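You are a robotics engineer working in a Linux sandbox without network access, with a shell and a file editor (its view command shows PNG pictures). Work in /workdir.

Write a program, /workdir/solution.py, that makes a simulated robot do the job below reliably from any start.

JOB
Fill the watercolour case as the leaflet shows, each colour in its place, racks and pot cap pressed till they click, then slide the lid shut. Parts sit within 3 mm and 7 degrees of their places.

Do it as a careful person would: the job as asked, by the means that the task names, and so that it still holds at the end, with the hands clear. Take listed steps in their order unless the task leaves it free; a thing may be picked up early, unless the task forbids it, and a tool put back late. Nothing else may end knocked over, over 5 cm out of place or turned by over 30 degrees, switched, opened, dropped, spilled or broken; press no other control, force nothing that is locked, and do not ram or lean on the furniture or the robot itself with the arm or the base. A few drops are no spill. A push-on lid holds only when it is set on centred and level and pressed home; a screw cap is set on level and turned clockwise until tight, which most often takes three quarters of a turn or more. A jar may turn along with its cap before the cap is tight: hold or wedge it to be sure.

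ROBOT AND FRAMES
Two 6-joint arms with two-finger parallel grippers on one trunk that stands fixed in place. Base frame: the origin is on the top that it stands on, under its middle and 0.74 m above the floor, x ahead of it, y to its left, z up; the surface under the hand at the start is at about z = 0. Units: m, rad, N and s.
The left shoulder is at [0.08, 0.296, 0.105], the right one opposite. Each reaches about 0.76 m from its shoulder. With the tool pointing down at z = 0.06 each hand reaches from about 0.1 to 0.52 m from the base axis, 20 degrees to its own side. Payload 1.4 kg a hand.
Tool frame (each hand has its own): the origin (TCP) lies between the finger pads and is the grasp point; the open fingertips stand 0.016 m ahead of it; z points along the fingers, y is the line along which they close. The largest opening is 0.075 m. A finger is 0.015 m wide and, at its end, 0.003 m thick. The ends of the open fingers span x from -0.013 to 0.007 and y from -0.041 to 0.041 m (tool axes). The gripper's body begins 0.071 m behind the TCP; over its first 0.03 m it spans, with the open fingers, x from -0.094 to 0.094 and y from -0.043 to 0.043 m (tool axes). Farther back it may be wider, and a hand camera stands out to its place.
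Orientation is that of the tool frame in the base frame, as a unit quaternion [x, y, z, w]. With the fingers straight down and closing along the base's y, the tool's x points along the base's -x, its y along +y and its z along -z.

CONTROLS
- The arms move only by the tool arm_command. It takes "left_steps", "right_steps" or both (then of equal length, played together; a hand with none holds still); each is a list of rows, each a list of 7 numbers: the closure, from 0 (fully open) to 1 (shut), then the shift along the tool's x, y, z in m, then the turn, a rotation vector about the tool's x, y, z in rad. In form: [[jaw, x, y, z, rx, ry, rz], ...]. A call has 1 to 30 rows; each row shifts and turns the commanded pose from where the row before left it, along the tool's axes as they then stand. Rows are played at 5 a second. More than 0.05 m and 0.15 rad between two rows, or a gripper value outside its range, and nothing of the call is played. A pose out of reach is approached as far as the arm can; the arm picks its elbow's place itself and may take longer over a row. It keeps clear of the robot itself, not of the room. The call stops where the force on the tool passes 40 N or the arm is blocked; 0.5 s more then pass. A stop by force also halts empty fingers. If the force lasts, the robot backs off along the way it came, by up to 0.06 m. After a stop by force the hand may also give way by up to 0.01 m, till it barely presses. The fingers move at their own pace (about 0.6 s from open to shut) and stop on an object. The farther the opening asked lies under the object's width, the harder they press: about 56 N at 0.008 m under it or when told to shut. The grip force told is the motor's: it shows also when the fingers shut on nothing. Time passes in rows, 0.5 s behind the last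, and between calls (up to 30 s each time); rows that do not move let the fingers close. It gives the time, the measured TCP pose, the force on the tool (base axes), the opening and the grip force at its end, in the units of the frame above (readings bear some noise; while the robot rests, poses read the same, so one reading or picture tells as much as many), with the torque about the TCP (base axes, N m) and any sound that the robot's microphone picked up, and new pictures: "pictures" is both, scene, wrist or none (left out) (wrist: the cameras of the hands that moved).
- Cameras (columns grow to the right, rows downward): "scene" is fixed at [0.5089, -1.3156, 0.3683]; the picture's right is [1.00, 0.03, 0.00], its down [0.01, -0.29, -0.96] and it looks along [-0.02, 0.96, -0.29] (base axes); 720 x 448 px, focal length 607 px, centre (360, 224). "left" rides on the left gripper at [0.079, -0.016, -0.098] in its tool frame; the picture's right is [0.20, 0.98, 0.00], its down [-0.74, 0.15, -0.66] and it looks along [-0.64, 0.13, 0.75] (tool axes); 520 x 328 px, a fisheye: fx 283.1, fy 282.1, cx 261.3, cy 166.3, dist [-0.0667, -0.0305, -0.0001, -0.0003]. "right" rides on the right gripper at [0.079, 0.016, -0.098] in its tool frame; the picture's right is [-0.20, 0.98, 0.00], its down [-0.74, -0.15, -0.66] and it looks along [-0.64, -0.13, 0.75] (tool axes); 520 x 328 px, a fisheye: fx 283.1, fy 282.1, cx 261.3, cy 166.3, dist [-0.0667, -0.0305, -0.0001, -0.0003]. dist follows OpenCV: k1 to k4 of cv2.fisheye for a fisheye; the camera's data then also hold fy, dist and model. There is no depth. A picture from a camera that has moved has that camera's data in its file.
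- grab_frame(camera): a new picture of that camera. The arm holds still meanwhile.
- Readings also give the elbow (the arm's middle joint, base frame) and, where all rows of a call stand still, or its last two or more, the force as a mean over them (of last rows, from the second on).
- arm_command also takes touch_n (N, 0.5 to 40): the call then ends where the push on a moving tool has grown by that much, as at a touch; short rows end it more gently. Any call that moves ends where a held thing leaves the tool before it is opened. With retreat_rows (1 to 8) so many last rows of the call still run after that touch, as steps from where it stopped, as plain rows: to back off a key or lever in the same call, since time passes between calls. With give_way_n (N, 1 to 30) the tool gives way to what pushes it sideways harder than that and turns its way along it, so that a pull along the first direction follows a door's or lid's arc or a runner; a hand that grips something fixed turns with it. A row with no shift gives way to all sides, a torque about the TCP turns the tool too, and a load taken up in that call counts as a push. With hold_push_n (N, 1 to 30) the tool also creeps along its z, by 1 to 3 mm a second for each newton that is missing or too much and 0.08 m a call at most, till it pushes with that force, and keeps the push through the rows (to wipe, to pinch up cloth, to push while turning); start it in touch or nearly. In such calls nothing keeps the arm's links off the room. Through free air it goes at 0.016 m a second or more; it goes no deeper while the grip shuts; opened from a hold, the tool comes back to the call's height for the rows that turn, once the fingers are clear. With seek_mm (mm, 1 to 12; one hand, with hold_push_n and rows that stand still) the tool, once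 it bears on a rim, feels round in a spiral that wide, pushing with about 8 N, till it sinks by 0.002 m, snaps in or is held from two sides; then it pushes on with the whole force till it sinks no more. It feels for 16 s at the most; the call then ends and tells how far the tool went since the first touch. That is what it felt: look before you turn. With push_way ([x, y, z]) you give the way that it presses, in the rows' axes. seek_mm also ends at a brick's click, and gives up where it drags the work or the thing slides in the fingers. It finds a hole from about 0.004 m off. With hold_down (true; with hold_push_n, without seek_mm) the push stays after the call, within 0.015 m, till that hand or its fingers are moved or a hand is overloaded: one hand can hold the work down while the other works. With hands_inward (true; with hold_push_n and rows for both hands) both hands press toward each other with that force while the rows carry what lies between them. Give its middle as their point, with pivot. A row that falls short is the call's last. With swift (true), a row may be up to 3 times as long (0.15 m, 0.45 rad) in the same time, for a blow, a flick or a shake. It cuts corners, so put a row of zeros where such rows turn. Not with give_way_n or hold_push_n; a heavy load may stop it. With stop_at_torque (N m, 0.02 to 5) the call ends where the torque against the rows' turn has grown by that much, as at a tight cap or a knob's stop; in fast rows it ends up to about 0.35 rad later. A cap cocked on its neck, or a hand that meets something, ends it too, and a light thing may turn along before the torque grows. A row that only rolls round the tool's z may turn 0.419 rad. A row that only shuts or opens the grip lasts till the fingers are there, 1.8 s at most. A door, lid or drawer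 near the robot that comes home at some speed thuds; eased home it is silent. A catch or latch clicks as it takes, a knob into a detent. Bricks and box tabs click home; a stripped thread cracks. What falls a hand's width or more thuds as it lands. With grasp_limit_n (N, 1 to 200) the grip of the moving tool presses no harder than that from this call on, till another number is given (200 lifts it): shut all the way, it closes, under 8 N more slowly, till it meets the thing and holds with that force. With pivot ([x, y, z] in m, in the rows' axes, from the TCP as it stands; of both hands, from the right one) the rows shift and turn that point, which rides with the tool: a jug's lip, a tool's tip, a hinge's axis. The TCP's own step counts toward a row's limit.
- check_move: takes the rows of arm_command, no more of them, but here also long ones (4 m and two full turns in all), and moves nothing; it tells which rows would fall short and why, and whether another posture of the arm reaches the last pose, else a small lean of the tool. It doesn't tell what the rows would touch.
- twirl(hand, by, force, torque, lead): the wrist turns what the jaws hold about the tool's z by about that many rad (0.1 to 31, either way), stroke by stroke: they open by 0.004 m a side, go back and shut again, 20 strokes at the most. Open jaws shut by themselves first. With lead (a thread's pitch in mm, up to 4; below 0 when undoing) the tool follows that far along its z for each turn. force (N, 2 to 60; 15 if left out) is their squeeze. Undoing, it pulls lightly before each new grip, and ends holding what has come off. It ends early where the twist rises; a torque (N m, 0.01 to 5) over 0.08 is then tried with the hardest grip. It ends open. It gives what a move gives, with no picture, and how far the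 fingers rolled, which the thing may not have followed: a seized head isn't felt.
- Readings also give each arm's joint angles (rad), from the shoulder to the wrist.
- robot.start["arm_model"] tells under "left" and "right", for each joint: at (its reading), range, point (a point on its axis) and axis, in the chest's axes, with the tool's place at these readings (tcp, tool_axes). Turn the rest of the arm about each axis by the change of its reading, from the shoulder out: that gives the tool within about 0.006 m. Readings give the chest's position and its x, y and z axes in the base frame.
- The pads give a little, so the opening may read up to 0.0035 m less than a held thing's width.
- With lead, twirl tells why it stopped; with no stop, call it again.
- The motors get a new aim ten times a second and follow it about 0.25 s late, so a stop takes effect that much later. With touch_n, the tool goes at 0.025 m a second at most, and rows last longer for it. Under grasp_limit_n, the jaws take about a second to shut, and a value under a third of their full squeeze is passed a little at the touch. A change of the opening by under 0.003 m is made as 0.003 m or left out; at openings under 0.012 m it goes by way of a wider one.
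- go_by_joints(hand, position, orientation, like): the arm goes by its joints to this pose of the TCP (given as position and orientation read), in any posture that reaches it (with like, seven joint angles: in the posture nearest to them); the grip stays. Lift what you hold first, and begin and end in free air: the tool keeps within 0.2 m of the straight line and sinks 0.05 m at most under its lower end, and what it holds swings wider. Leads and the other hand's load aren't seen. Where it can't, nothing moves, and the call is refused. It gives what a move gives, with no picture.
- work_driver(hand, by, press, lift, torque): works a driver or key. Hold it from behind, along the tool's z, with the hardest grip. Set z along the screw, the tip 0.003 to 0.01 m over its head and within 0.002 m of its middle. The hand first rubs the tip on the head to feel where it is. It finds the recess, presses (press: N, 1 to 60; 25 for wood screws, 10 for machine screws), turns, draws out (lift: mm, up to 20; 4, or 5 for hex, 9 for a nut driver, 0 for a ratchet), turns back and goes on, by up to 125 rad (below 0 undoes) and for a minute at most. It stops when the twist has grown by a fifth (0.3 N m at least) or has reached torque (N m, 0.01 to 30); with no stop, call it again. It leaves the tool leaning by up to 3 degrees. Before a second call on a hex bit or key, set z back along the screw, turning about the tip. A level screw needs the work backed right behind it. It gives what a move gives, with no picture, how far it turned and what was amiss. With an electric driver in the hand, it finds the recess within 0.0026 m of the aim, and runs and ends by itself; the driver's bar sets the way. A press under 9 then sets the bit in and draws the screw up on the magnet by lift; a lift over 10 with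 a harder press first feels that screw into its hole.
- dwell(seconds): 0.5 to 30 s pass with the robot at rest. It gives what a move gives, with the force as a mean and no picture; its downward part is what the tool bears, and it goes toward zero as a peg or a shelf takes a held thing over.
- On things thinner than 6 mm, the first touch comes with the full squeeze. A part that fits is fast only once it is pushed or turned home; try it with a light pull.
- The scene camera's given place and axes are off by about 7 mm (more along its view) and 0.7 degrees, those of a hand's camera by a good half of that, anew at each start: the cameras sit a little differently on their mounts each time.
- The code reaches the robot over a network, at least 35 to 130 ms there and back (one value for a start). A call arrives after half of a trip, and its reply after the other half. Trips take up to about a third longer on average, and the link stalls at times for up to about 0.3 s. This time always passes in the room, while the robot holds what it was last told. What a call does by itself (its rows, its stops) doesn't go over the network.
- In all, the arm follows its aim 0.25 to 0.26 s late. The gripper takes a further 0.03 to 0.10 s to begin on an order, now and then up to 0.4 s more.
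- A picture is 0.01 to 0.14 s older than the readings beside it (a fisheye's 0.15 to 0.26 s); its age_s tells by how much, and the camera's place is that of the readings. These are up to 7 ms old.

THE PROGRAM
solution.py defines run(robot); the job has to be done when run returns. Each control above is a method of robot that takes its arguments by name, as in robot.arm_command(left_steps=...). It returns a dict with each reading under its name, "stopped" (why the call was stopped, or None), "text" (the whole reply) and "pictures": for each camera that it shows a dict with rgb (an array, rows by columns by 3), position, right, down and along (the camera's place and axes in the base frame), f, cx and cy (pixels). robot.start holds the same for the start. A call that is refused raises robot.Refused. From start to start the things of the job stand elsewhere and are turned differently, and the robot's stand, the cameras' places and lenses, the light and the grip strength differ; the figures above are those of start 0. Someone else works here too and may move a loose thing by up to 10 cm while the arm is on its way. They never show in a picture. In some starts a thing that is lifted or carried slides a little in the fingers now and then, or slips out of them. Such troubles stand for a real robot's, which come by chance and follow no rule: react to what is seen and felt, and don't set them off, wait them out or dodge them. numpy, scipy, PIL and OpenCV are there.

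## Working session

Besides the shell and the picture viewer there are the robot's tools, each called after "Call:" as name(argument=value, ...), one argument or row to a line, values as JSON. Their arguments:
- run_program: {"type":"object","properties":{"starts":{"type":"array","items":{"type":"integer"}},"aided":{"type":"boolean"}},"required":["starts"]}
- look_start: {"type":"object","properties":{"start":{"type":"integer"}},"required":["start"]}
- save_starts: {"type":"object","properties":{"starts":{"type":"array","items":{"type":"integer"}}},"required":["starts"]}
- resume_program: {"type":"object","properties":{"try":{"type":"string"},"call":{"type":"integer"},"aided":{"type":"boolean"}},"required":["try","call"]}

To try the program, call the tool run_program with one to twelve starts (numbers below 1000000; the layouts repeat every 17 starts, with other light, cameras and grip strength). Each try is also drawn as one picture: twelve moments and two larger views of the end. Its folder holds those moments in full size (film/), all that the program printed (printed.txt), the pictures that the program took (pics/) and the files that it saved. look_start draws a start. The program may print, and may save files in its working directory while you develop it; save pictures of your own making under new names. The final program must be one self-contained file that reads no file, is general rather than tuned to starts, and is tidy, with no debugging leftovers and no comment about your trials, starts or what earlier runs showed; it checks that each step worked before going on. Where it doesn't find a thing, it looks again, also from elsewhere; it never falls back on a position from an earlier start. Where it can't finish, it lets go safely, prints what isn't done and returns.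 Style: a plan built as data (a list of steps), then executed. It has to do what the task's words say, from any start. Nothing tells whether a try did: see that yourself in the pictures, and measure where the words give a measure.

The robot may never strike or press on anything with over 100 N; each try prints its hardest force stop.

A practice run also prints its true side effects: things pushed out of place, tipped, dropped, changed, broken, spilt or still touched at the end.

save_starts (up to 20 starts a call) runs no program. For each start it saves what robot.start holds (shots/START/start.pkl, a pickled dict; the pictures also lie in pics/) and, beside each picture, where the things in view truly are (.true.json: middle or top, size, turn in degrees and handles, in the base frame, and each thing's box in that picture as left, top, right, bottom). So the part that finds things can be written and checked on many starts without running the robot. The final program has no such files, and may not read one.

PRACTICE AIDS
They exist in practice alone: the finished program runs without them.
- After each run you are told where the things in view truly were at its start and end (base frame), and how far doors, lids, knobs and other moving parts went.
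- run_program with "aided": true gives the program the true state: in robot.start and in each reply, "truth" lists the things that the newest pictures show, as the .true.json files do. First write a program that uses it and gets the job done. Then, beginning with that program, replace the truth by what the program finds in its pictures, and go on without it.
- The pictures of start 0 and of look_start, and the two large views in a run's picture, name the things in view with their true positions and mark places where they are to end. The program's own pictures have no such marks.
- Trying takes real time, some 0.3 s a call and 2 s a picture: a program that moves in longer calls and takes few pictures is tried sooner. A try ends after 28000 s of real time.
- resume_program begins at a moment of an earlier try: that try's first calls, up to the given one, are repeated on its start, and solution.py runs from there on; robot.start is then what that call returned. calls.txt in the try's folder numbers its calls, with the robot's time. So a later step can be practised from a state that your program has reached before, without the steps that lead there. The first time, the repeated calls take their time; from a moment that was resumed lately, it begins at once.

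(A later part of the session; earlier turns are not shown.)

```bash
cd /workdir && cat src/k_handler.py
```

```text
# ---------------------------------------------------------------- handling things on the bench

GRIP_FORCES = {"pan": 56, "rack": 56, "well": 20, "pot": 20, "cap": 20, "brush": 25, "lid": 56, "case": 56, "board": 56}
HELD_DOUBT = np.diag([0.001, 0.0007, 0.0005, 0.01, 0.015, 0.01]) ** 2
SLIP_DOUBT = np.diag([0.0025, 0.001, 0.004, 0.02, 0.15, 0.02]) ** 2
CASE_DOUBT = (0.003, 0.003, 0.003, 0.01, 0.01, 0.02)
NO_FORCE = np.zeros(3)


def close_fit(view, kind, wire, T, doubt, reaches, **options):
    """A fit in one close picture."""
    noise = depth_noise(view, kind, T)
    found = fit(view, wire, T, doubt + noise, reaches, paint_at(view, kind, T), **options)
    found.T = nudge(T, doubt @ np.linalg.solve(doubt + noise, between(T, found.T)))
    return found


def way_up(view, kind, T, hidden):
    """The pose of a hollow part that stands on one end, overturned if a picture shows that it is the other end."""
    mouth = ring(kind.mouth, 2 * kind.half[2] / MM, BRIGHT) * (1, 1, 1, -1, -1, -1, 1)
    found = fit(view, lambda eye, up: mouth, T if T[2, 2] > 0 else T @ kind.overturn, [0.0003] * 3 + [0.005] * 3, (2,), hidden=hidden)
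    open_above = (T[2, 2] > 0) != (kind is CAP_KIND)
    note("  mouth %.2f" % found.score, found.count, open_above)
    return T @ kind.overturn if found.count > 24 and (found.score < 0.33 if open_above else found.score > 0.55) else T


class Handler:
    """Finds, takes, puts down and drags things, with one arm at a time while the other is parked."""

    def __init__(self, robot):
        self.robot, self.arms = robot, [Arm(robot, "left"), Arm(robot, "right")]
        self.room, self.busy = None, self.arms[0]
        self.hands = []     # the arms that are near enough to the bench to be of use
        self.home = None    # where the board with the lid stood

    def use(self, arm):
        if self.busy is not arm:
            self.room.travel(self.busy, self.room.parked(self.busy))
            self.busy = arm

    def go(self, arm, tool):
        """Travel to a pose of the tool and take a picture there."""
        self.use(arm)
        self.room.travel(arm, arm.reach(tool[None])[0], still=2)
        return self.room.look(arm)

    def draw_back(self, arm):
        arm.glide(hover(arm.tool, 0.015), hover(arm.tool), still=2)
        return self.room.look(arm)

    def look_round(self, arm, point, views):
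        """A picture of a point from another side than the views have it from; None if the arm has no such pose."""
        room = self.room
        tools = pose(point) @ rot_z(heading(point - arm.root)) @ SLANTS @ shift(z=-0.085)
        rays = unit(apply(tools, arm.mount[:3, 3]) - point)
        apart = np.min([np.full(len(rays), 0.5)] + [norm(rays - unit(view.eye - point)) for view in views], 0)
        q = inverse(arm.root, tools)
        able = (arm.slack(q) > 0.05) & (rays[:, 2] > 0.6)
        able[able] = room.clearance(arm, q[able], arm.gap) > 0.012
        worths = apart + 0.8 * rays[:, 2] - 0.06 * np.abs(q - arm.q).max(1) - 0.4 * room.behind_walls(point + 0.15 * rays, point + 0.003 * UP)
        return self.go(arm, tools[able][worths[able].argmax()]) if able.any() else None

    def aligned(self, views):
        """Views of the case, shifted so that they agree on its place."""
        views = [copy(view) for view in views]
        for view, case in zip(views, [self.spot_case(view, 0.014) for view in views]):
            view.T = self.room.case.T @ inv(case) @ view.T
        return views

    def viewer(self, point):
        """The arm that is best placed to look at a point."""
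        return min(self.hands, key=lambda arm: abs(norm(point - arm.root) - 0.3) - 0.15 * (arm is self.busy))

    def look_closely(self, points):
        """Views of each of some points from two sides."""
        views = []
        for point in points:
            arm, own = self.viewer(point), []
            for _ in range(2):
                own += filter(None, [self.look_round(arm, point, own)])
            views += own
        return views

    def survey(self):
        """Find the bench with the scene camera, then all that is on it with the hands' cameras."""
        view = View(self.robot.grab_frame(camera="scene")["pictures"]["scene"])
        view.balance(grey_gain(view.rgb, ~view.blocked))
        view.blocked |= view.cover_balls(np.vstack([arm.balls() for arm in self.arms] + [MAST_BALLS]))
        for arm in self.arms:
            arm.sync()
        bench = find_bench(view)
        if bench is None:
            for arm in self.arms:
                arm.follow([moved(arm, arm.q, 0.06 * UP)])
            raise Trouble("the leaflet and the boards were not found")
        room = self.room = Room(self.arms, bench)
        points = bench_points(room)

        def away(arm):
            return norm(arm.root[:2] - apply(bench, (-0.25, 0, 0))[:2])

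        main, second = sorted(self.arms, key=away)
        self.busy, hands = second, [main, second][:1 + (away(second) < 0.6)]
        self.use(main)
        views = scan(room, main, points, 5, (0, FULL_GAP, 0.03))
        if second in hands:
            self.use(second)
            own, others = (norm(points[:, :2] - arm.root[:2]) for arm in (second, main))
            views += scan(room, second, points[own < np.clip(others + 0.15, 0.35, away(second) + 0.05)], 14, (0, FULL_GAP, 0.03))
        calibrate(room, views)
        find_parts(room, views, points)
        idle = room.other(self.busy)
        room.travel(idle, room.parked(idle))
        self.hands, self.home = hands, room.boards[1].T

    def search(self, middle=None):
        """Look anew at all that lies round a point, or on the whole table, and closely at what isn't clear."""
        room, views, case_views = self.room, [], []

        def within(points, radius):
            return norm(points[..., :2] - (points if middle is None else middle)[..., :2]) < radius

        points = bench_points(room, whole=True)
        points = points[within(points, 0.24)]
        reaches = np.array([norm(points[:, :2] - arm.root[:2]) - 0.12 * (arm is self.busy) for arm in self.hands])
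        for arm in sorted(self.hands, key=lambda arm: arm is not self.busy):
            own = points[reaches.argmin(0) == self.hands.index(arm)]
            if len(own) > 8:
                self.use(arm)
                views += scan(room, arm, own, 3)
        if within(room.case.middle, 0.17):
            room.put_case(relocate(room, room.case, views))
        for board in room.boards:
            if board.drags and within(board.middle, 0.17):
                board.T = relocate(room, board, views)
        if within(room.case.middle, 0.22):
            case_views = self.aligned(self.look_closely(apply(room.case.T, MM * np.array([[-60, 0, 25], [55, 0, 25]]))))
        held = [arm.held for arm in self.arms]
        known = [part for part in room.parts if part.seat is not None or part in held or not within(part.middle, 0.17)]
        room.lost += [part for part in room.parts if part not in known]
        room.parts = list(known)
        find_parts(room, views, points, case_views, 0.35)
        note("search", len(views), "views; found", [(p.colour or p.kind.name, round(p.score, 2)) for p in room.parts[len(known):]], len(room.parts))
        unclear = [part for part in room.parts[len(known):] if part.score < 0.65]
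        room.lost = [part for part in room.lost if not part.among([other for other in room.parts if other not in unclear])]
        unclear += [part for part in room.lost if within(part.middle, 0.17) and not part.among(room.parts, False)][-3:]
        if unclear:
            views += self.look_closely([part.middle for part in unclear if not room.case.covers(part)])
            room.parts = known
            find_parts(room, views, points, case_views)
            note("  again", [(p.colour or p.kind.name, round(p.score, 2)) for p in room.parts if p.seat is None], len(room.parts))

    def recover(self, everywhere):
        """After a trouble: get the hand clear, look anew round it or everywhere, and put down what it holds."""
        room, arm = self.room, self.busy
        if not self.hands:
            return
        if not arm.synced:
            arm.sync()
        part, middle = arm.held, arm.tool[:3, 3]
        room.mishaps.append(arm.tool)
        if part is not None and (part.seat is not None or arm.empty):
            arm.held = None
            room.parts = [other for other in room.parts if other is not part or part.seat is not None]
        if arm.held is None and arm.gap > arm.opening + 0.002:
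            arm.grip(min(arm.gap + 0.01, FULL_GAP))
        way = room.way_out(arm, arm.q, np.clip(0.09 - middle[2], 0.01, 0.06))
        arm.follow([moved(arm, arm.q, share * way) for share in np.linspace(0.2, 1, 5)], 0.012)
        self.search(None if everywhere else middle)
        for arm in self.hands:
            if arm.held is not None:
                self.put_away(arm)

    def spot(self, part, view, reach=0.01, height=0.0015):
        """Fit a thing that should lie at rest in a picture; height is the doubt in that."""
        kind, room = part.kind, self.room
        if part is room.case:
            return self.spot_case(view)
        if kind is not LID_KIND and room.behind_walls(apply(part.T, kind.rim), view.eye).mean() > 0.8:
            note("spot: hidden")
            return part.T
        view = view.without([apply(other.T, other.kind.corners) for other in room.parts
                             if other is not part and other.seat is not None and other.kind is PAN_KIND])
        size = kind.half.max()
        T = sweep(view, kind.wire, part.T, reach, 0 if kind.round and part.T[2, 2] > 0.9 else reach / 3 / size / DEG, size)
        guesses = [T]
        for grow in (0.003, -0.003) * (reach > 0.005 and part.seat is None):
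            rest = room.settled(kind, levelled(T), grow)
            if all(norm(between(guess, rest)[3:]) > 0.08 for guess in guesses):
                guesses.append(rest)
        fits = [close_fit(view, kind, kind.wire, guess, np.diag([0.003, 0.003, height, lean, lean, 0.05]) ** 2, (6, 4, 2.5),
                          hidden=None if kind is LID_KIND else room.behind_walls)
                for guess in guesses for lean in [0.004 + 0.1 * norm(between(guess, levelled(guess))[3:])]]
        found = max(fits, key=lambda found: found.score + 0.03 * (found is fits[0]))
        note("spot", kind.name, part.colour, ["%.2f" % f.score for f in fits], between(part.T, found.T), "tilt %.0f" % (tilt_of(found.T) / DEG))
        if found.score < (0.4 if reach > 0.005 else 0.22):
            room.phantoms.append((kind, part.middle))
            raise Trouble(f"the {kind.name} is not where it was")
        if found.score > 0.35:
            part.T = found.T
        if kind.mouth and reach > 0.005 and abs(part.T[2, 2]) > 0.9 and unit(view.eye - part.middle)[2] > 0.6:
            part.T = way_up(view, kind, part.T, room.behind_walls)
        if kind is PAN_KIND and reach > 0.005 and part.T[2, 2] > 0.7 and (tone := top_tone(view, kind, part.T)) is not None:
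            part.paints.append(tone)
            room.name_paints()
            likeliest = min(PAINTS, key=lambda name: unlike(tone, PAINTS[name]))
            note("  colour", part.colour, likeliest, "%.1f" % unlike(tone, PAINTS[likeliest]), tone)
            if part.colour != likeliest and (part.colour is None or unlike(tone, PAINTS[part.colour]) > 15):
                room.phantoms.append((kind, part.middle))
                raise Trouble(f"the pan is not {part.colour}")
        return part.T

    def spot_held(self, arm, view):
        """Fit the held part in a picture; it counts as having slipped only if that fits clearly better."""
        kind, T, turn = arm.held.kind, view.tool @ arm.hold, both_parts(view.tool)
        wire = kind.wire if T[2, 3] > MM * CASE_HEIGHT else kind.upper_wire
        fits = [close_fit(view, kind, wire, T, turn @ doubt @ turn.T, reaches, hidden=self.room.behind_walls,
                          blocked=view.off_lens if kind is PAN_KIND else None)
                for doubt, reaches in ((HELD_DOUBT, (5, 3, 2)), (SLIP_DOUBT, (6, 4, 3, 2)), (SLIP_DOUBT, (20, 12, 8, 5, 3, 2)))]
        found = max(fits, key=lambda found: found.score + 0.06 * (found is fits[0]))
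        note("held", ["%.2f" % f.score for f in fits], found.count, between(arm.hold, inv(view.tool) @ found.T), "gap %.1f" % (arm.gap / MM))
        if arm.empty:
            raise Trouble(f"the {kind.name} slipped out of the fingers")
        if found.score > 0.3:
            arm.hold = inv(view.tool) @ found.T
        arm.held.T = view.tool @ arm.hold

    def spot_case(self, view, reach=0.01):
        """The case's pose as a picture has it, if that is within reach of the last one."""
        room = self.room
        racks = [part for part in room.parts if part.kind is RACK_KIND and part.seat is not None]
        view = view.without([apply(part.T, part.kind.corners) for part in room.parts
                             if part not in racks and (part.kind is not LID_KIND or part.seat is not None)])

        def wire(eye, up):
            tops = np.vstack([RACK_TOP[:0]] + [RACK_TOP + np.r_[rack.seat[:3, 3], 0, 0, 0, 0] for rack in racks])
            return np.vstack([case_wire(eye), tops[~behind(tops[:, :3], eye, CASE_WALLS)]])

        fits = [fit(view, wire, T, CASE_DOUBT, (6, 4, 2.5))
                for T in (room.case.T, sweep(view, wire, room.case.T, reach, 300 * reach, 0.1))]
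        found = fits[fits[1].score > fits[0].score + 0.03]
        note("case %.2f n %d" % (found.score, found.count), between(room.case.T, found.T))
        if found.score < 0.45 or norm((found.T - room.case.T)[:2, 3]) > reach + 0.005:
            raise Trouble("the case is not where it was")
        room.put_case(found.T)
        return found.T

    def feel(self, arm, part, grasp):
        """Touch the ground on both sides of a small part, which tells its height better than pictures; False if it can't."""
        room, tips = self.room, np.vstack([TIP + (0, side * (grasp.opening / 2 + 0.001), 0) for side in (1, -1)])
        if part.kind in LARGE_KINDS:
            return False

        def heights(tool):
            return np.array([(apply(tool, tips)[:, 2] - room.support(apply(tool, tips), grow)).min() for grow in (0.003, -0.003)])

        wanted, rest = part.T @ shift(y=-0.01 * grasp.by_rim) @ grasp.T, room.settled(part.kind, levelled(part.T))
        error = part.middle[2] - apply(rest, part.kind.middle)[2]
        if abs(error) > 0.012 or heights(wanted)[1] - error > 0.016:
            return False
        floor = shift(z=error - heights(wanted)[1]) @ wanted
        arm.glide(hover(wanted, 0.012), shift(z=0.006) @ floor, still=2)
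        step = np.clip(14 * arm.give(UP), 0.003, 0.014)
        for depth in np.arange(step - 0.006, step + 0.0075, step):
            before = apply(arm.tool, PAD)[2]
            arm.glide(shift(z=-depth) @ floor, still=2)
            if before - apply(arm.tool, PAD)[2] < 0.7 * step:
                break
        felt = min(heights(arm.tool), key=lambda height: abs(height - error))
        note("feel: seen %.1f felt" % (error / MM), heights(arm.tool) / MM, arm.force, "step %.0f depth %.0f" % (step / MM, depth / MM))
        if abs(felt - error) > 0.007 and abs(felt) > 0.004:
            return False
        ray = unit(part.middle - apply(hover(wanted), arm.mount[:3, 3]))
        part.T = pose((felt - error) * ray / ray[2]) @ part.T
        return True

    def approach(self, part, move):
        """Bring the open hand over a thing and look at it; False if the move then turns out not to suit."""
        arm, room, colour = move.arm, self.room, part.colour
        equal = inv(part.T) @ move.start
        part.T, arm.opening = move.start, move.grasp.opening
        if part.seat is not None:
            part.seat = part.seat @ equal
        view = self.go(arm, hover(part.T @ move.grasp.T))
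        if part.kind is not BOARD_KIND:
            self.spot(part, view, 0.016 if part.kind.round else 0.01, 0.004)
        if part.kind in LARGE_KINDS:
            return norm(between(move.start, part.T)[3:]) < 0.22
        rim = apply(room.case.T, CASE_RIM + MM * CASE_HEIGHT * UP)
        if norm(rim - part.middle).min() < 0.1 and view.sees(view.project(rim)).mean() > 0.3:
            self.spot_case(view)
        seen = shift(z=apply(move.start, part.kind.middle)[2] - part.middle[2]) @ part.T
        gap = room.clearance(arm, arm.reach((seen @ move.grasp.T)[None]), arm.opening, None, room.boxes([part]))[0]
        if gap > -0.0015 and part.colour == colour and norm(between(move.start, seen)[3:]) < 0.22:
            return True
        note("replan gap %.1f" % (gap / MM), between(move.start, seen))
        part.T = seen
        return False

    def descend(self, part, move):
        """Lower the open fingers to a thing that they have approached, and look at it from there."""
        arm, grasp = move.arm, move.grasp
        felt = self.feel(arm, part, grasp)
        if not felt:
            arm.glide(hover(part.T @ grasp.T, 0.015), part.T @ grasp.T, still=2)
        if part.kind not in (CASE_KIND, BOARD_KIND, BRUSH_KIND):
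            self.spot(part, self.room.look(arm), 0.01 if grasp.by_rim else 0.004, 0.0004 if felt else 0.0015)

    def seize(self, part, move):
        """Shut the fingers across a thing; gives its pose in the tool frame."""
        arm, grasp, kind = move.arm, move.grasp, part.kind
        self.descend(part, move)
        wanted, allowed = part.T @ grasp.T, np.array([0.002, 0.003, 0.001]) * (3 if kind in LARGE_KINDS else 1.5 if kind.round else 1)
        for attempt in range(5):
            miss = np.abs(arm.miss(wanted))
            note("miss", arm.miss(wanted) / MM)
            if np.any(miss > allowed):
                arm.glide(*[hover(wanted, 0.01 + miss[2])] * int(attempt > 0 or miss[2] > 0.008), wanted, pace=0.008, still=2)
            if arm.settle(wanted, allowed * (1 + attempt / 3)):
                break
        else:
            raise Trouble(f"the hand did not get to the {kind.name}")
        arm.grip(0, grasp_limit_n=GRIP_FORCES[kind.name])
        miss = arm.miss(wanted)
        note("gap %.1f" % (arm.gap / MM), arm.reply[arm.name + "_grip_force"], miss / MM)
        if not -0.005 < arm.gap - grasp.width < 0.003:
            self.room.phantoms.append((kind, part.middle))
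            raise Trouble(f"the {kind.name} was not gripped")
        return pose(-miss * (1, 0, 1)) @ inv(grasp.shut)

    def pinch(self, part, move):
        """Hook a cup by its near rim, tip it till its wall lies along the fingers and shut them; gives its pose in the tool frame."""
        arm, grasp, kind = move.arm, move.grasp, part.kind
        tall, tilt, end = 2 * kind.half[2], tilt_of(grasp.T @ DOWN), yaw_of(grasp.shut @ DOWN)
        self.descend(part, move)

        def tool(back, height):
            return part.T @ astride(kind, back, height, tilt, arm.opening, end)

        def creep(goal, way):
            """Slide the lower fingertip over the ground till it is so far back from where the wall was; gives how far it is."""
            for back in goal + way * np.arange(0, 0.01, 0.0015):
                arm.glide(tool(back, -0.003), pace=0.003, forces=(-1.2 * UP,), still=2)
                back = -arm.miss(tool(0, 0)) @ (tool(0, 0)[:3, :3].T @ part.T[:3, 1])
                note("creep %.1f %.1f" % (goal / MM, back / MM), arm.miss(tool(0, 0)) @ (tool(0, 0)[:3, :3].T @ part.T[:3, :3]) / MM, "gap %.1f" % (arm.gap / MM), truth(kind.name))
                if way * (goal - back) < 0.001:
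                    break
            return back

        arm.glide(tool(0.005, 0.007), pace=0.006, still=2)
        arm.settle(tool(0.005, 0.007), (0.0012, 0.003, 0.003))
        arm.glide(tool(0.005, -0.002), pace=0.004, forces=(NO_FORCE, -UP))
        creep(0, -1)
        arm.opening = (tall - 0.003) * np.sin(tilt) + 0.0025
        start = creep(-0.003, -1)
        creep(start + 0.3 * tall, 1)
        arm.opening -= 0.0035
        creep(start + 0.56 * tall, 1)
        arm.grip(0, grasp_limit_n=GRIP_FORCES[kind.name])
        note("pinch gap %.1f" % (arm.gap / MM), truth(kind.name))
        return inv(grasp.shut)

    def take(self, part, move):
        arm = move.arm
        arm.hold, arm.held, arm.grasp = (self.pinch if move.grasp.by_rim else self.seize)(part, move), part, move.grasp
        arm.glide(hover(arm.tool), pace=0.02, still=2)
        if arm.empty:
            raise Trouble(f"the {part.kind.name} did not come along")

    def let_go(self, arm, opening):
        arm.push(NO_FORCE, still=1)
        arm.held.T, arm.held = arm.tool @ arm.hold, None
        arm.grip(opening)

    def put(self, part, move):
        arm = move.arm
        self.spot_held(arm, self.go(arm, hover(move.end @ inv(arm.hold))))
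        wanted = move.end @ inv(arm.hold)
        arm.glide(hover(wanted, 0.012), shift(z=0.002) @ wanted, still=0)
        arm.glide(shift(z=-0.003) @ wanted, pace=0.003, forces=(NO_FORCE, -1.5 * UP))
        note("put", between(wanted, arm.tool))
        if part.kind is CAP_KIND and abs(move.end[2, 2]) < 0.5:
            self.roll_over(arm)
        self.let_go(arm, move.grasp.opening)
        part.T = self.room.settled(part.kind, levelled(part.T))
        self.spot(part, self.draw_back(arm), 0.014)

    def roll_over(self, arm):
        """Let a cap that stands on its edge turn in a light grip, till it is bound to fall on its open end."""
        cap = arm.tool @ arm.hold
        way = -unit(cap[:3, 2] * (1, 1, 0))
        arm.grip(0, grasp_limit_n=5)
        arm.glide(pose(0.018 * way - 0.004 * UP) @ arm.tool, pace=0.004, forces=(-3 * UP, 2 * way - 3 * UP), still=2)
        arm.hold = inv(arm.tool) @ pose(cap[:3, 3] + 0.017 * way)

    def put_away(self, arm):
        """Stand what an arm holds on a free place."""
        move = first_move(self.room, [arm], arm.held, None)
        if move is None:
            raise Trouble(f"there is no place to put the {arm.held.kind.name}")
        note("== put away", "tilt %.0f" % (tilt_of(move.end @ inv(arm.hold) @ DOWN) / DEG), "lean %.0f" % (tilt_of(move.end) / DEG))
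        self.put(arm.held, move)

    def slide(self, part, path, pull):
        """Take hold of the case, its lid or a board and slide it as far along a path as an arm can, against a friction of pull N."""
        move, path = farthest_move(self.room, self.hands, part, path)
        note("== slide", part.kind.name, move.arm.name, len(path))
        self.approach(part, move)
        arm, hold = move.arm, self.seize(part, move)
        tools = (path @ inv(path[0]) @ arm.tool @ hold if part.kind is LID_KIND else path) @ inv(hold)
        arm.glide(*tools[1:], forces=pull * unit(np.diff(apply(tools, PAD), axis=0) * (1, 1, 0)))
        note("slid", between(tools[-1], arm.tool), arm.force)
        arm.push(NO_FORCE, still=1)
        arm.grip(move.grasp.opening)
        return arm.tool @ hold

    def drag(self, drag):
        """Press the shut fingers on a thing and draw it along."""
        arm, part, room = drag.arm, drag.part, self.room
        tip, before = fingertip(drag.tool), part.T
        spot = apply(inv(before) @ drag.tool, tip)
        note("== drag", part.colour or part.kind.name, "gain %.1f" % drag.gain, spot / MM, drag.way / MM, "tilt %.0f" % (tilt_of(drag.tool @ DOWN) / DEG))
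        arm.opening, part.drags = 0, part.drags + 1
        self.spot(part, self.go(arm, hover(drag.tool)), height=0.004)
        touch = pose(apply(part.T, spot) - apply(before, spot)) @ drag.tool
        press = -(3 + 0.6 * part.kind.weight) * UP
        pull = press + 0.5 * (part.kind.weight - press[2]) * unit(drag.way)
        arm.glide(hover(touch, 0.012), shift(z=0.002) @ touch, pace=0.008, still=0)
        arm.glide(shift(z=-0.002) @ touch, pace=0.002, forces=(NO_FORCE, press), point=tip)
        start = apply(arm.tool, tip)
        note("touch", between(touch, arm.tool), arm.force)
        arm.glide(pose(drag.way - 0.002 * UP) @ touch, pace=0.008, forces=(pull,), point=tip)
        way = (apply(arm.tool, tip) - start) * (1, 1, 0)
        note("drawn", way / MM, between(pose(drag.way) @ touch, arm.tool), arm.force)
        arm.push(NO_FORCE, still=1)
        part.T = room.settled(part.kind, levelled(dragged(part, start, way)))
        self.spot(part, self.draw_back(arm), 0.018, 0.004)

    def make_room(self, for_board):
        """Drag the case by a wall to where the lid can be slid in, if need be out of the board's way; gives the arms that can do that."""
        room = self.room
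        toward = unit(min(((arm.root - self.home[:3, 3]) * (1, 1, 0) for arm in self.hands), key=norm))
        swept = [(pose(way * toward) @ self.home, *BOARD_KIND.boxes[0]) for way in (0, 0.1)]

        def cost_of(places):
            in_the_way = ramp(room.plan_gap(places, CASE_RIM, swept), 0.01, -0.03)
            return np.min([entry_costs(arm, places) for arm in self.hands], 0) + 8 * in_the_way * for_board

        def fitters(place, spare=0):
            arm = min(self.hands, key=lambda arm: entry_costs(arm, place))
            return [arm] if lid_fits(room, arm, place, spare) else []

        for _ in range(6):
            path = case_path(room, cost_of, fitters)
            if path is None:
                return fitters(room.case.T)
            room.put_case(self.slide(room.case, path, 5.5))
            self.spot_case(self.draw_back(self.busy))
        raise Trouble("the case would not go where it is wanted")

    def move_board(self, board, path):
        """Slide the lid's board by a brush rest, and look where it and the lid have got to."""
        board.drags += 1
        before, board.T = board.T, level(self.slide(board, path, 3.5))
        for part in self.room.parts:
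            if part.seat is None and Part(BOARD_KIND, before).covers(part):
                part.T = board.T @ inv(before) @ part.T
            elif part.seat is None and Part(BOARD_KIND, before).covers(part, 0.025):
                part.T = self.room.settled(part.kind, levelled(part.T))
        self.draw_back(self.busy)
        self.search(board.middle)
        note("BOARD", between(self.home, board.T))

    def bring_nearer(self, part):
        """Drag a part, or the board under or in front of it, to where it is easier to take; False if that can't be done."""
        room, board, kind = self.room, self.room.boards[1], part.kind

        def cost_of(poses):
            return remoteness(room, self.hands, kind, poses)

        def by_board():
            if board.drags > 2 or not board.covers(part, 0.04) or cost_of(part.T) < 2:
                return False
            if kind is not LID_KIND:
                self.make_room(True)
            path = board_path(room, board, lambda poses: cost_of(poses @ inv(board.T) @ part.T))
            if path is not None:
                self.move_board(board, path)
            return path is not None

        def by_fingertip():
            if part.drags > 4 or kind in (WELL_KIND, POT_KIND) and part.T[2, 2] > 0.7 or kind is BRUSH_KIND or room.case.covers(part):
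                return False
            drag = best_drag(room, self.hands, part, lambda poses: cost_of(poses) + 0.8 * uneven(room, kind, poses) * (kind is not LID_KIND))
            if drag is not None:
                self.drag(drag)
            return drag is not None

        return by_board() or by_fingertip() if kind is LID_KIND else by_fingertip() or by_board()
```

```bash
cd /workdir && cat src/l_worker.py src/m_plan.py
```

```text
# ---------------------------------------------------------------- the steps of the job

NUDGE_HEIGHT = 0.030
# For a part in its seat: the least share of its edges that show, and how far beside and over the seat it may seem, in mm.
SEATED = {"pan": (0.4, 2, 3.2), "rack": (0.65, 1.5, 2.5), "well": (0.75, 1.6, 2.5), "pot": (0.5, 1.6, 2.5),
          "cap": (0.4, 2.2, 4), "brush": (0.3, 5, 8)}


@dataclass
class Step:
    name: str
    action: object          # the Worker's method that does the step
    kind: Kind = None
    way: object = None      # the Worker's method that leads the part in
    seat: tuple = None      # in the case, in mm
    rim: float = 0.0        # how far over the seat the edge lies that the part has to pass, in mm
    colour: str = None

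    @property
    def T(self):
        return pose(MM * np.array(self.seat))


def entries(step):
    """The ways to lead a pan into its seat with one corner first, each as poses in the case, and their worth.

    The tilted part comes down beside its place till it touches, sweeps level till its low corner
    meets the seat's corner, and sinks. The last pose is the one that the corner then has.
    """
    half, dip = step.kind.half, min(step.rim + 0.3, 3.8)
    ways, worths = [], []
    for x, y, offset in zip(*combinations((1, -1), (1, -1), (-7.5, -5, -2.5))):
        corner, side = half * (x, y, 0), unit(np.array([x, y, 0]))
        drop = 0.54 * MM * dip * np.cross(UP, corner / half ** 2)
        stations = ((offset, 22, 1), (offset, 4, 1), (offset, -dip - 2, 1), (2, -dip - 2, 1), (7, -dip - 3.5, 1),
                    (5.5, -dip - 5.5, 1), (1, -dip - 5, 0), (0, -dip, 1))
        ways.append([step.T @ pose(corner + MM * (a * side + (step.rim + z) * UP)) @ rot(lean * drop) @ pose(-corner)
                     for a, z, lean in stations])
        worths.append(-0.0008 * offset)
    return np.array(ways), np.array(worths)


class Worker(Handler):
    def __init__(self, robot):
        super().__init__(robot)
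        self.done = {}      # by the name of each step that is done, the part that it seated
        self.due = 0        # how many clicks should have been heard
        self.misfits = []   # the steps whose part seemed to sit well and yet didn't click

    @property
    def clicks(self):
        return sum(arm.clicks for arm in self.arms)

    def look_over(self, step):
        self.survey()

    def part_for(self, step):
        """The loose part that a step needs; a pan whose paint doesn't show will do till that is seen."""
        for last_look in (False, True):
            parts = [part for part in self.room.parts if part.kind is step.kind and part.seat is None and part.colour in (step.colour, None)]
            if parts:
                return min(parts, key=lambda part: (part.colour != step.colour, norm(part.middle - (self.room.case.T @ step.T)[:3, 3])))
            if last_look:
                raise Trouble(f"the {step.name} was not found")
            self.search()

    def install(self, step):
        """Bring a part to its seat, by way of drags and regrasps where needed."""
        room = self.room
        self.press_home()
        for _ in range(12):
            part, seat, fitters = self.part_for(step), None, self.hands
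            if part.colour == step.colour:
                if part.kind is LID_KIND:
                    fitters = self.make_room(room.boards[1].drags > 0 or remoteness(room, self.hands, LID_KIND, part.T) > AWKWARD)
                    if not fitters:
                        raise Trouble("there is no room for the lid")
                elif step.name not in self.misfits and (seat := self.seat_under(part, step)) is not None:
                    return self.fix(part, seat)
                seat = room.case.T @ step.T
            move = first_move(room, self.hands, part, seat, fitters)
            if (move is None or move.cost > AWKWARD + 2.5 * (part.kind.round + move.grasp.by_rim)) and self.bring_nearer(part):
                continue
            if move is None:
                room.phantoms.append((part.kind, part.middle))
                room.parts.remove(part)
                raise Trouble(f"the {step.name} is out of reach")
            note("==", step.name, move.arm.name, move.last, "cost %.1f r %.2f" % (move.cost, norm(part.middle - move.arm.root * (1, 1, 0))),
                 "tilt %.0f>%.0f" % (tilt_of(move.start @ move.grasp.T @ DOWN) / DEG, tilt_of(move.end @ move.grasp.shut @ DOWN) / DEG),
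                 "w %.0f c %.1f" % (move.grasp.width / MM, move.grasp.cost))
            if not self.approach(part, move):
                continue
            self.take(part, move)
            if move.last:
                return self.insert(move.arm, step, inv(seat) @ move.end)
            if move.grasp.by_rim:
                self.put_away(move.arm)
            else:
                self.put(part, move)
        raise Trouble(f"the {step.name} could not be brought home")

    def seat_under(self, part, step):
        """Of a step's equal seats, the one that a part is seen to sit in already; None if it lies elsewhere."""
        found = inv(self.room.case.T) @ part.T
        seat = min(step.T @ part.kind.symmetry, key=lambda seat: norm(between(seat, found)[3:]))
        off = between(seat, found)
        near = norm(off[:3]) < 0.008 and norm(off[3:]) < 0.5
        return seat if near and self.confirm(self.viewer(part.middle), part, seat, []) else None

    def fix(self, part, seat):
        part.seat = seat
        self.room.put_case(self.room.case.T)
        self.due += part.kind in CLICKING_KINDS
        return part

    def insert(self, arm, step, equal):
        """Lead a held part into its seat, turned by one of its symmetries."""
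        room, part = self.room, arm.held
        step.way(self, arm, step, equal, self.go(arm, hover(room.case.T @ step.T @ equal @ inv(arm.hold))))
        views = [self.draw_back(arm)]
        if part.kind is LID_KIND:
            return part
        if self.confirm(arm, part, step.T @ equal, views):
            return self.fix(part, step.T @ equal)
        room.parts.remove(part)
        raise Trouble(f"the {step.name} is not to be seen in its seat")

    def confirm(self, arm, part, seat, views):
        """Look from more and more sides till a part is seen to sit in a seat, nudging a round one; False if it doesn't sit."""
        least, beside, over = SEATED[part.kind.name]
        for nudges_left in (2, 1, 0):
            for _ in range(4 - len(views)):
                views += filter(None, [self.look_round(arm, part.middle, views)])
                score, off = self.seen_off(part.kind, seat, self.aligned(views))
                if len(views) > 1 and score > least and norm(off[:2]) < MM * beside and off[2] < MM * over:
                    return True
            if not (nudges_left and part.kind.round and score > 0.3 and 0.001 < norm(off[:2]) < 0.009 and self.nudge(arm, part, seat, off)):
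                return False
            views = [self.room.look(arm)]

    def seen_off(self, kind, seat, views):
        """How well aligned views show a part's top about in a seat, and how far off it they show it."""
        wanted = self.room.case.T @ seat
        rows, shifts, scores = [np.diag([0.3, 0.3, 0.1])], [np.zeros(3)], []
        for view in views:
            found = fit(view, kind.upper_wire, wanted, (0.003, 0.003, 0.0002, 0.005, 0.005, 0.03), (10, 7, 4, 3, 2),
                        paint_at(view, kind, wanted), hidden=self.room.behind_walls)
            if found.count >= 12:
                ray = apply(wanted, kind.middle + kind.half * UP) - view.eye
                rows.append(found.score * np.c_[np.eye(2), -ray[:2] / ray[2]])
                shifts.append(found.score * (found.T - wanted)[:2, 3])
                scores.append(found.score)
        off = np.linalg.lstsq(np.vstack(rows), np.concatenate(shifts), rcond=None)[0]
        note("SITS", kind.name, np.round(scores, 2).tolist(), off / MM, truth(kind.name, apply(seat, kind.middle) / MM))
        return np.mean(scores or 0), off

    def nudge(self, arm, part, seat, off):
        """Push a round part that leans out of its seat back in with the shut fingers; False if there is no room for them."""
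        room, side, way = self.room, unit(off * (1, 1, 0)), norm(off[:2]) + 0.007
        point = apply(room.case.T, np.r_[seat[:2, 3], NUDGE_HEIGHT]) + (part.kind.half[0] + way) * side
        tools = np.vstack(rot_z(heading(side) + np.pi / 2 + HALF_TURN)[:, None] @ rot_y(FROM_ABOVE * DEG) @ DOWN)
        tools = pose(point) @ tools @ pose(-fingertip(tools))
        costs = tool_costs(room, arm, tools, 0, room.boxes([part]))
        note("== nudge", off / MM, "cost %.1f" % costs.min())
        if not np.isfinite(costs.min()):
            return False
        arm.opening, start = 0, inv(room.case.T) @ tools[costs.argmin()]
        start = self.spot_case(self.go(arm, hover(room.case.T @ start))) @ start
        arm.glide(hover(start, 0.02), start, pace=0.008)
        arm.glide(pose(-way * side) @ start, pace=0.004)
        note("nudged", between(pose(-way * side) @ start, arm.tool), arm.force)
        arm.glide(start, hover(start), still=2)
        return True

    def seated_off(self, arm, step, equal, case):
        """By a picture, the nudge from a seat to the held part."""
        view = self.room.look(arm)
        self.spot_held(arm, view)
        with suppress(Trouble):
            case = self.spot_case(view, 0.003)
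        off = between(np.eye(4), inv(case @ step.T) @ view.tool @ arm.hold @ inv(equal))
        note("OFF", off, arm.force, truth(step.kind.name, np.array(step.seat) + step.kind.middle / MM))
        return off

    def corner_in(self, arm, step, equal, view):
        """Draw a rack's low corner over the floor till it catches in the corner of its shallow recess, and lay the rack flat."""
        y = -np.sign(step.seat[1])
        for attempt, x in enumerate((1, -1) * 3):
            self.spot_held(arm, view)
            case = self.spot_case(view)
            seat, corner = case @ step.T, step.kind.half * (x, y, 0)

            def lead(station, lean, *forces, **options):
                """Bring the corner to a station, in mm toward the recess's corner, with forces that way."""
                T = pose(corner + MM * np.multiply(station, (x, y, 1))) @ rot(lean * DEG * np.array([-8 * y, 4 * x, 0])) @ pose(-corner)
                arm.glide(seat @ T @ equal @ inv(arm.hold), point=apply(arm.hold @ inv(equal), corner),
                          forces=np.multiply(forces or [NO_FORCE], (x, y, 1)) @ seat[:3, :3].T, **options)

            lead((-5, -7, 24), 1, still=0)
            lead((-5, -7, 6), 1, still=0)
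            lead((-5, -7, 0), 1, NO_FORCE, (0, 0, -1), pace=0.003)
            lead((1, -6, 0), 1, (0.85, 0, -1), pace=0.002, still=0)
            lead((1, 1, 0), 1, (0.85, 0.85, -1), pace=0.002)
            lead((0.5, 0.5, 0), 0, (0.25, 0.25, -1.4), pace=0.004, still=2)
            if np.abs(self.seated_off(arm, step, equal, case)[:2]).max() < 0.0013 + 0.0004 * attempt:
                return self.let_go(arm, arm.grasp.width + 0.011)
            view = self.draw_back(arm)
        raise Trouble(f"the {step.name} would not go in")

    def tilt_in(self, arm, step, equal, view):
        """Lead a pan into its cell with one corner first."""
        room, part, tried = self.room, arm.held, np.zeros(12)
        for attempt in range(4):
            self.spot_held(arm, view)
            case = self.spot_case(view)
            ways, worths = entries(step)
            ways = case @ ways @ equal @ inv(arm.hold)
            load = np.c_[apply(arm.hold, part.kind.rim), np.zeros(len(part.kind.rim))]
            boxes = [box for box in room.boxes([part]) if (box[0][2, 3] + MM * box[2][2]) > MM * (step.seat[2] + step.rim + 1.5)]
            q = inverse(arm.root, ways)
            gaps = [room.clearance(arm, q[:, [0, 1, 2, -1]], arm.gap, None, boxes).min(1) + 0.002,
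                    room.low_gap(placed(ways[:, :3], load), boxes).min(1) - 0.0015]
            gaps = np.where(arm.slack(q).min(1) > 0.01, np.min(gaps, 0), -1)
            best = (np.minimum(gaps, 0.004) + 0.1 * gaps + worths - 0.0015 * tried).argmax()
            note("ways", best, "%.1f" % (gaps[best] / MM))
            if gaps[best] < -0.002:
                break
            way = ways[best, :-1]
            tried[best - best % 3:][:3] += 1
            arm.glide(*way[:2], still=0)
            arm.glide(way[2], pace=0.006)
            arm.glide(*shift(z=between(way[2], arm.tool)[2] + 0.0003) @ way[3:5], pace=0.005)
            arm.glide(*way[5:], pace=0.008, still=2)
            off = self.seated_off(arm, step, equal, case)
            if norm(off[:2]) < (0.0035 if off[2] < 0.0025 else 0.002) and off[2] < 0.004 + 0.001 * attempt:
                return self.let_go(arm, arm.grasp.width + 0.011)
            view = self.draw_back(arm)
        raise Trouble(f"the {step.name} would not go in")

    def nudge_in(self, arm, step, equal, view):
        """Set a round part down a little beside its seat, where it tips in, and sweep it home with one finger."""
        room, opening = self.room, arm.grasp.width + 0.008
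        self.spot_held(arm, view)
        case = self.spot_case(view)
        tool = case @ step.T @ equal @ arm.grasp.shut
        bottom = tool @ arm.hold
        lowest = np.r_[bottom[:2, 3], apply(bottom, step.kind.rim)[:, 2].min()]
        down = pose(apply(case @ step.T, MM * step.rim * UP) - lowest) @ tool
        level_with = shift(z=apply(case, NUDGE_HEIGHT * UP)[2] - apply(down, TIP)[:, 2].min()) @ down
        past = 0.0105 if step.kind is WELL_KIND else 0.0085
        sweeps = np.array([[pose(a * sign * tool[:3, 1]) @ T for a, T in ((-0.003, down), (-0.003, level_with), (past, level_with))]
                           for sign in (1, -1)])
        boxes = room.boxes([arm.held] + [part for part in room.parts if part.kind is POT_KIND and step.kind is CAP_KIND])
        gaps = room.clearance(arm, inverse(arm.root, sweeps), opening, None, boxes).min(1)
        note("sweeps", gaps / MM)
        down, start, end = sweeps[gaps.argmax()]
        arm.glide(*(pose(MM * (z * UP + x * case[:3, 0])) @ down for x, z in ((-4, 32), (-3, 20), (0, 8), (0, -3))), pace=0.008, still=2)
        note("down", between(down, arm.tool), truth(step.kind.name, np.array(step.seat) + step.kind.middle / MM))
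        self.let_go(arm, opening)
        note("open", truth(step.kind.name, np.array(step.seat) + step.kind.middle / MM))
        arm.glide(start, end, shift(z=0.003) @ level_with, pace=0.005)

    def lay_in(self, arm, step, equal, view):
        """Lower the brush past the end wall, line it up in its forks, push it up to that wall and lay it down."""
        forks = MM * np.array([[-69, 0, 0], [68, 0, 0]])
        self.spot_held(arm, view)
        seat = self.spot_case(view) @ step.T

        def tools(*stations):
            return [seat @ shift(MM * x, 0, MM * z) @ equal @ inv(arm.hold) for x, z in stations]

        arm.glide(*tools((10, 33), (10, 15)), still=2)
        for attempt in range(8):
            seat = self.spot_case(self.room.look(arm)) @ step.T
            arm.glide(*tools((6, 12), (3, 7), (0, 3)), pace=0.006, still=2)
            off = apply(inv(seat) @ arm.tool @ arm.hold @ inv(equal), forks) - forks
            note("lay", off.ravel() / MM, truth("brush", step.seat), arm.force)
            if np.abs(off[:, 1]).max() < 0.0015 + 0.0002 * attempt:
                break
            arm.glide(shift(z=0.01) @ arm.tool, still=2)
        else:
            raise Trouble("the brush would not line up with its forks")
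        arm.glide(*tools((-12, 3), (-11, 0)), pace=0.006)
        self.let_go(arm, arm.grasp.width + 0.008)

    def press(self, part):
        """Press on a seated part with the shut fingers, harder and harder, till it clicks."""
        room, options, clicks = self.room, [], self.clicks
        point = apply(part.T, MM * np.array([CELL_PITCH / 2 * (part.kind is RACK_KIND), 0, 0]))
        point[2] = room.support(point[None], 0.004)[0]
        for arm in self.hands:
            tools = pose(point) @ rot_z(heading(point - arm.root)) @ SLANTS
            tools = tools @ pose(-fingertip(tools))
            costs = tool_costs(room, arm, shift(z=0.003) @ tools, 0, room.furniture())
            options.append((costs.min() + 0.5 * (arm is not self.busy), arm, inv(room.case.T) @ tools[costs.argmin()]))
        _, arm, touch = min(options, key=lambda option: option[0])
        arm.opening = 0
        touch = self.spot_case(self.go(arm, hover(room.case.T @ touch))) @ touch
        arm.glide(hover(touch, 0.012), shift(z=-0.001) @ touch)
        for force in (6, 12, 17, 22, 28):
            if self.clicks <= clicks:
                arm.push(-force * UP, pace=0.01, still=2)
                note("press", force, between(touch, arm.tool), arm.force, arm.reply.get("heard"))
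        arm.push(NO_FORCE, pace=0.01)
        arm.glide(hover(touch), still=2)
        note("PRESSED", truth(part.kind.name, apply(part.seat, part.kind.middle) / MM))

    def press_home(self):
        """Press the racks and the cap, the nearest first, while a click is due; False if it doesn't come."""
        parts = [part for part in self.room.parts if part.kind in CLICKING_KINDS and part.seat is not None]
        for part in sorted(parts, key=lambda part: norm(part.middle - self.busy.tool[:3, 3])):
            if self.clicks < self.due:
                self.press(part)
        heard, self.due = self.clicks >= self.due, min(self.clicks, self.due)
        return heard

    def click(self, step):
        """Press the part that was put in last; without a click it has to be put in anew."""
        if not self.press_home():
            name, part = self.done.popitem()
            part.seat = None
            self.misfits.append(name)
            raise Trouble("there was no click")

    def thread_in(self, arm, step, equal, view):
        """Feel one corner of the lid into its groove, swing the other in after it, and slide the lid half way."""
        room, lid = self.room, arm.held

        def tool_at(*station):
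            return case @ lid_at(*station) @ inv(hold)

        def lead(*stations, forces=(NO_FORCE,), **options):
            """Lead the lid through stations with forces in the case's axes; gives where its corner is, as lid_at counts."""
            arm.glide(*(tool_at(*station) for station in stations), point=apply(hold, LID_CORNER), forces=forces @ case[:3, :3].T, **options)
            corner = apply(inv(case) @ arm.tool @ hold, LID_CORNER) / MM - GROOVE[0] * UP
            note("lead", np.array(stations[-1][:3]), corner, truth("lid"), arm.force)
            return corner

        for _ in range(4):
            self.spot_held(arm, view)
            case, hold = room.case.T, arm.hold @ inv(equal)
            arm.glide(hover(tool_at(20)), pace=0.025, still=2)
            case = self.spot_case(room.look(arm))
            lead((116, LID[1], 22), pace=0.025, still=0)
            on_walls = lead((116, LID[1], 2, 0, 0, -2), forces=(NO_FORCE, -UP), pace=0.008, still=2)
            case = case @ shift(z=MM * (on_walls[2] + GROOVE[0] - CASE_HEIGHT))
            lead((116, LID[1], 18), (140, 56, 18, 8, 1))
            beside, bias = np.array([117, 60, 4.5, 8, 0.5]), np.zeros(5)
            for _ in range(4):
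                miss = beside[:3] - lead(beside + bias + (4, -6, 6, 0, 0), beside + bias, pace=0.006)
                if np.abs(miss).max() < 1.2:
                    break
                bias[:3] += miss
            lead(bias + (117, 65, 4.5, 8, 0.5), forces=(NO_FORCE, (0, 1.5, 0)), pace=0.003)
            lead(bias + (117, 66, -2, 8, 0.5), forces=((0, 1.5, 0), (0, 1.5, -1.2)), pace=0.001)
            lead(bias + (117, 69, 0, 3, 0.5), forces=((0, 1.5, -1),), pace=0.002)
            lead(bias + (114, 69, 0, 0, 0.3), forces=((0, 1, -0.5),), pace=0.001)
            x, y, z = lead(bias + (104, 69, 0, -1, 0.3), forces=((0, 1, -0.5),), pace=0.001)
            if x < 112 and abs(z) < 3:
                stations = [(ahead, y - 1, z + 0.5) for ahead in range(80, -41, -20)]
                able = arm.slack(inverse(arm.root, np.array([hover(tool_at(*station)) for station in stations]))) > 0.03
                x, y, z = lead(*stations[:max(1, np.cumprod(able).sum())], pace=0.01)
                rise = lead((x, y, z + 8), pace=0.004, still=2)[2] - lead((x, y, z - 2), pace=0.004, still=2)[2]
                note("RISE %.1f" % rise)
                if rise < 5:
                    lid.seat = lid_at(x) @ equal
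                    return self.let_go(arm, arm.grasp.opening)
            lead((140, y - 2, z + 1), pace=0.008)
            view = self.draw_back(arm)
        raise Trouble("the lid would not enter its grooves")

    def spot_lid(self, lid):
        """By a picture, the lid's pose in the case, which it may have pushed along."""
        room = self.room
        view = self.look_round(self.busy, lid.middle, []) or room.look(self.busy)

        def filled_case(eye, up):
            return np.vstack([case_wire(eye)] + [part.seated_wire(eye) for part in room.parts if part.kind in (WELL_KIND, CAP_KIND)])

        case, found = (fit(view, wire, sweep(view, wire, T, (0.14, 0.012), 4, 0.1), CASE_DOUBT, (6, 4, 2.5))
                       for T, wire in ((room.case.T, filled_case), (lid.T, lid_wire)))
        seen = inv(case.T) @ found.T
        note("LID", between(LID_SHUT, seen), truth("lid"), "%.2f %.2f" % (case.score, found.score))
        if min(case.score, found.score) < 0.48 or abs(seen[1, 3]) > 0.005 or seen[0, 3] < LID_SHUT[0, 3] - 0.007:
            raise Trouble("the lid is not to be seen in its grooves")
        lid.seat = shift(seen[0, 3] - LID_SHUT[0, 3]) @ LID_SHUT @ rot_z(np.round(yaw_of(seen) / np.pi) * np.pi)
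        room.put_case(case.T)

    def shut(self, step):
        """Slide the lid along its grooves till a picture shows it home."""
        room = self.room
        lid = next(part for part in room.parts if part.kind is LID_KIND)
        for attempt in range(5):
            self.spot_lid(lid)
            short = lid.seat[0, 3] - LID_SHUT[0, 3]
            if short < 0.0005 * attempt:
                return lid
            path = shift(-np.linspace(0, short + 0.008, 3 + int(short / 0.012))) @ lid.seat
            lid.T = self.slide(lid, room.case.T @ path, 1.5)
            self.busy.glide(hover(self.busy.tool, 0.015), hover(self.busy.tool))
        raise Trouble("the lid would not shut")

    def tidy(self, step):
        """Slide the lid's board back to where it stood, if it was drawn up."""
        board = self.room.boards[1]
        while board.drags and np.abs(between(board.T, self.home) / (0.022, 0.022, 1, 1, 1, 0.25)).max() > 1:
            if board.drags > 9:
                raise Trouble("the board could not be put back")
            self.move_board(board, slide(board.T, self.home))

    def rest(self, step):
        for arm in sorted(self.hands, key=lambda arm: arm is not self.busy):
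            self.room.travel(arm, self.room.parked(arm))

    def give_up(self):
        """Put down what is held, if need be on what lies under it, and take the hands away."""
        with suppress(Exception):
            self.recover(everywhere=False)
        for arm in self.hands:
            if arm.held is not None:
                points = apply(arm.tool @ arm.hold, arm.held.kind.rim)
                with suppress(Exception):
                    arm.glide(shift(z=(self.room.support(points, 0) - points[:, 2]).max()) @ arm.tool, still=2)
                with suppress(Exception):
                    self.let_go(arm, arm.grasp.opening)
                    self.draw_back(arm)
        with suppress(Exception):
            self.rest(None)


# ---------------------------------------------------------------- the job, in the leaflet's order

PLAN = [
    Step("look over the bench", Worker.look_over),
    Step("warm rack", Worker.install, RACK_KIND, Worker.corner_in, (*RACK_SEATS[0], 11), 2),
    Step("click the warm rack", Worker.click),
    Step("cool rack", Worker.install, RACK_KIND, Worker.corner_in, (*RACK_SEATS[1], 11), 2),
    Step("click the cool rack", Worker.click),
    *(Step(f"{colour} pan", Worker.install, PAN_KIND, Worker.tilt_in,
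           (RACK_SEATS[k // 5][0] + CELL_PITCH * (k % 5 - 2), RACK_SEATS[k // 5][1], 14), 7, colour)
      for k, colour in enumerate(PAINTS)),
    Step("inner well", Worker.install, WELL_KIND, Worker.nudge_in, (*WELL_SEATS[0], 12.4), 6),
    Step("outer well", Worker.install, WELL_KIND, Worker.nudge_in, (*WELL_SEATS[1], 12.4), 6),
    Step("pot", Worker.install, POT_KIND, Worker.nudge_in, (*POT_SEAT, 12.4), 6),
    Step("pot cap", Worker.install, CAP_KIND, Worker.nudge_in, (*POT_SEAT, 29.4), 7),
    Step("click the pot cap", Worker.click),
    Step("brush", Worker.install, BRUSH_KIND, Worker.lay_in, (-41.3, 0, 31), 4),
    Step("lid", Worker.install, LID_KIND, Worker.thread_in, (CASE_LENGTH + LID[0], 0, CASE_HEIGHT)),
    Step("shut the lid", Worker.shut),
    Step("put the board back", Worker.tidy),
    Step("take the hands away", Worker.rest),
]
TRIES = 12


def work(worker):
    """Do the first step that isn't done, over and over, till none is left or one has failed too often."""
    failures, troubled = Counter(), False
    while (steps := [step for step in PLAN if step.name not in worker.done]) and failures[steps[0].name] < TRIES:
        step = steps[0]
        try:
            if troubled:
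                worker.recover(everywhere=failures[step.name] % 3 == 2)
            note("STEP", step.name, None if troubled else checkpoint(worker, "s%d" % PLAN.index(step)))
            worker.done[step.name], troubled = step.action(worker, step), False
        except Exception as trouble:
            note("EXC", "" if isinstance(trouble, Trouble) else traceback.format_exc(limit=-3))
            print(f"{step.name}: {trouble}")
            note("TROUBLE", step.name, trouble, checkpoint(worker, "t%d" % sum(failures.values())))
            failures[step.name] += 1
            troubled = True
    return steps


def run(robot):
    worker = Worker(robot)
    left = work(worker)
    if left:
        worker.give_up()
    print("Not done: " + ", ".join(step.name for step in left) if left else "The case is filled and shut.")
```

```bash
cd /workdir && ls -d runs/069* && cat ev.sh && W=170 ./ev.sh 069_start203 880 1000
```

```text
runs/069_start200
runs/069_start201
runs/069_start202
runs/069_start203
runs/069_start204
runs/069_start205
runs/069_start206
runs/069_start207
runs/069_start208
runs/069_start209
runs/069_start210
runs/069_start211
#!/bin/bash
# ev.sh RUN from to : the notes that matter
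awk -v a=$2 -v b=$3 '$1>=a && $1<=b' /workdir/runs/$1/notes.txt | grep -v "relocate\|find_box\| case [01]\|miss\|settle\|EXC $\|  >>\| touch \| put \[\| feel:\|mouth\| ways \| sweeps\| open N\| down \[" | sed 's/np.float64//g; s/ None//g; s/\x27//g' | cut -c1-${W:-135}
901 search 33 views; found [(lid, (0.91)), (brush, (0.66)), (cap, (0.66))] 18
901 STEP pot cap
901 == drag cap gain 2.7 [ 0.  0. 10.] [-83.1  48.    0. ] tilt 40
904 spot cap [0.64, 0.67, 0.60] [2.5 -2.4 2.6 | 6.1 1.5 4.2] tilt 10
907 drawn [-84.8  51.2  -0. ] [-2.0 4.3 -5.7 | 0.7 0.9 0.3] [ 4.8 -2.   2.5]
910 spot cap [0.70] [13.5 -7.6 2.5 | -0.0 0.0 0.0] tilt 0
910 == pot cap right False cost 0.8 r 0.60 tilt 37>38 w 43 c 0.0
913 spot cap [0.59] [0.6 2.6 -0.9 | -0.1 0.4 -0.0] tilt 0
916 spot cap [0.51] [-3.3 1.0 -0.8 | -0.3 0.4 0.1] tilt 1
918 gap 42.5 16.5 [-3.  -2.4 -0.3]
922 held [0.42, 0.56, 0.56] 43 [-3.5 0.1 1.3 | -0.8 0.9 0.6] gap 42.5
928 spot cap [0.40] [-1.6 -2.5 1.7 | 0.4 -0.1 0.1] tilt 0
928 == pot cap right True cost 0.1 r 0.33 tilt 0>0 w 43 c 0.0
931 spot cap [0.64] [-0.7 -2.2 3.5 | 0.1 0.0 0.0] tilt 1
934 spot cap [0.60] [-0.1 -0.0 -0.1 | -0.2 0.1 0.1] tilt 0
936 gap 42.8 16.0 [-1.7 -0.3 -1.1]
940 held [0.56, 0.59, 0.49] 46 [-0.2 0.2 0.1 | -0.5 -0.9 -0.0] gap 42.8
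949 SITS cap [0.22, 0.1] [-0.9  0.9 -2.2]
952 SITS cap [0.21, 0.1, 0.16] [-1.   1.2 -3.5]
955 SITS cap [0.2, 0.11, 0.17, 0.22] [-1.2  1.6 -3.8]
955 TROUBLE pot cap the pot cap is not to be seen in its seat t3 1402s
992 search 8 views; found [] 17
992 STEP pot cap
```

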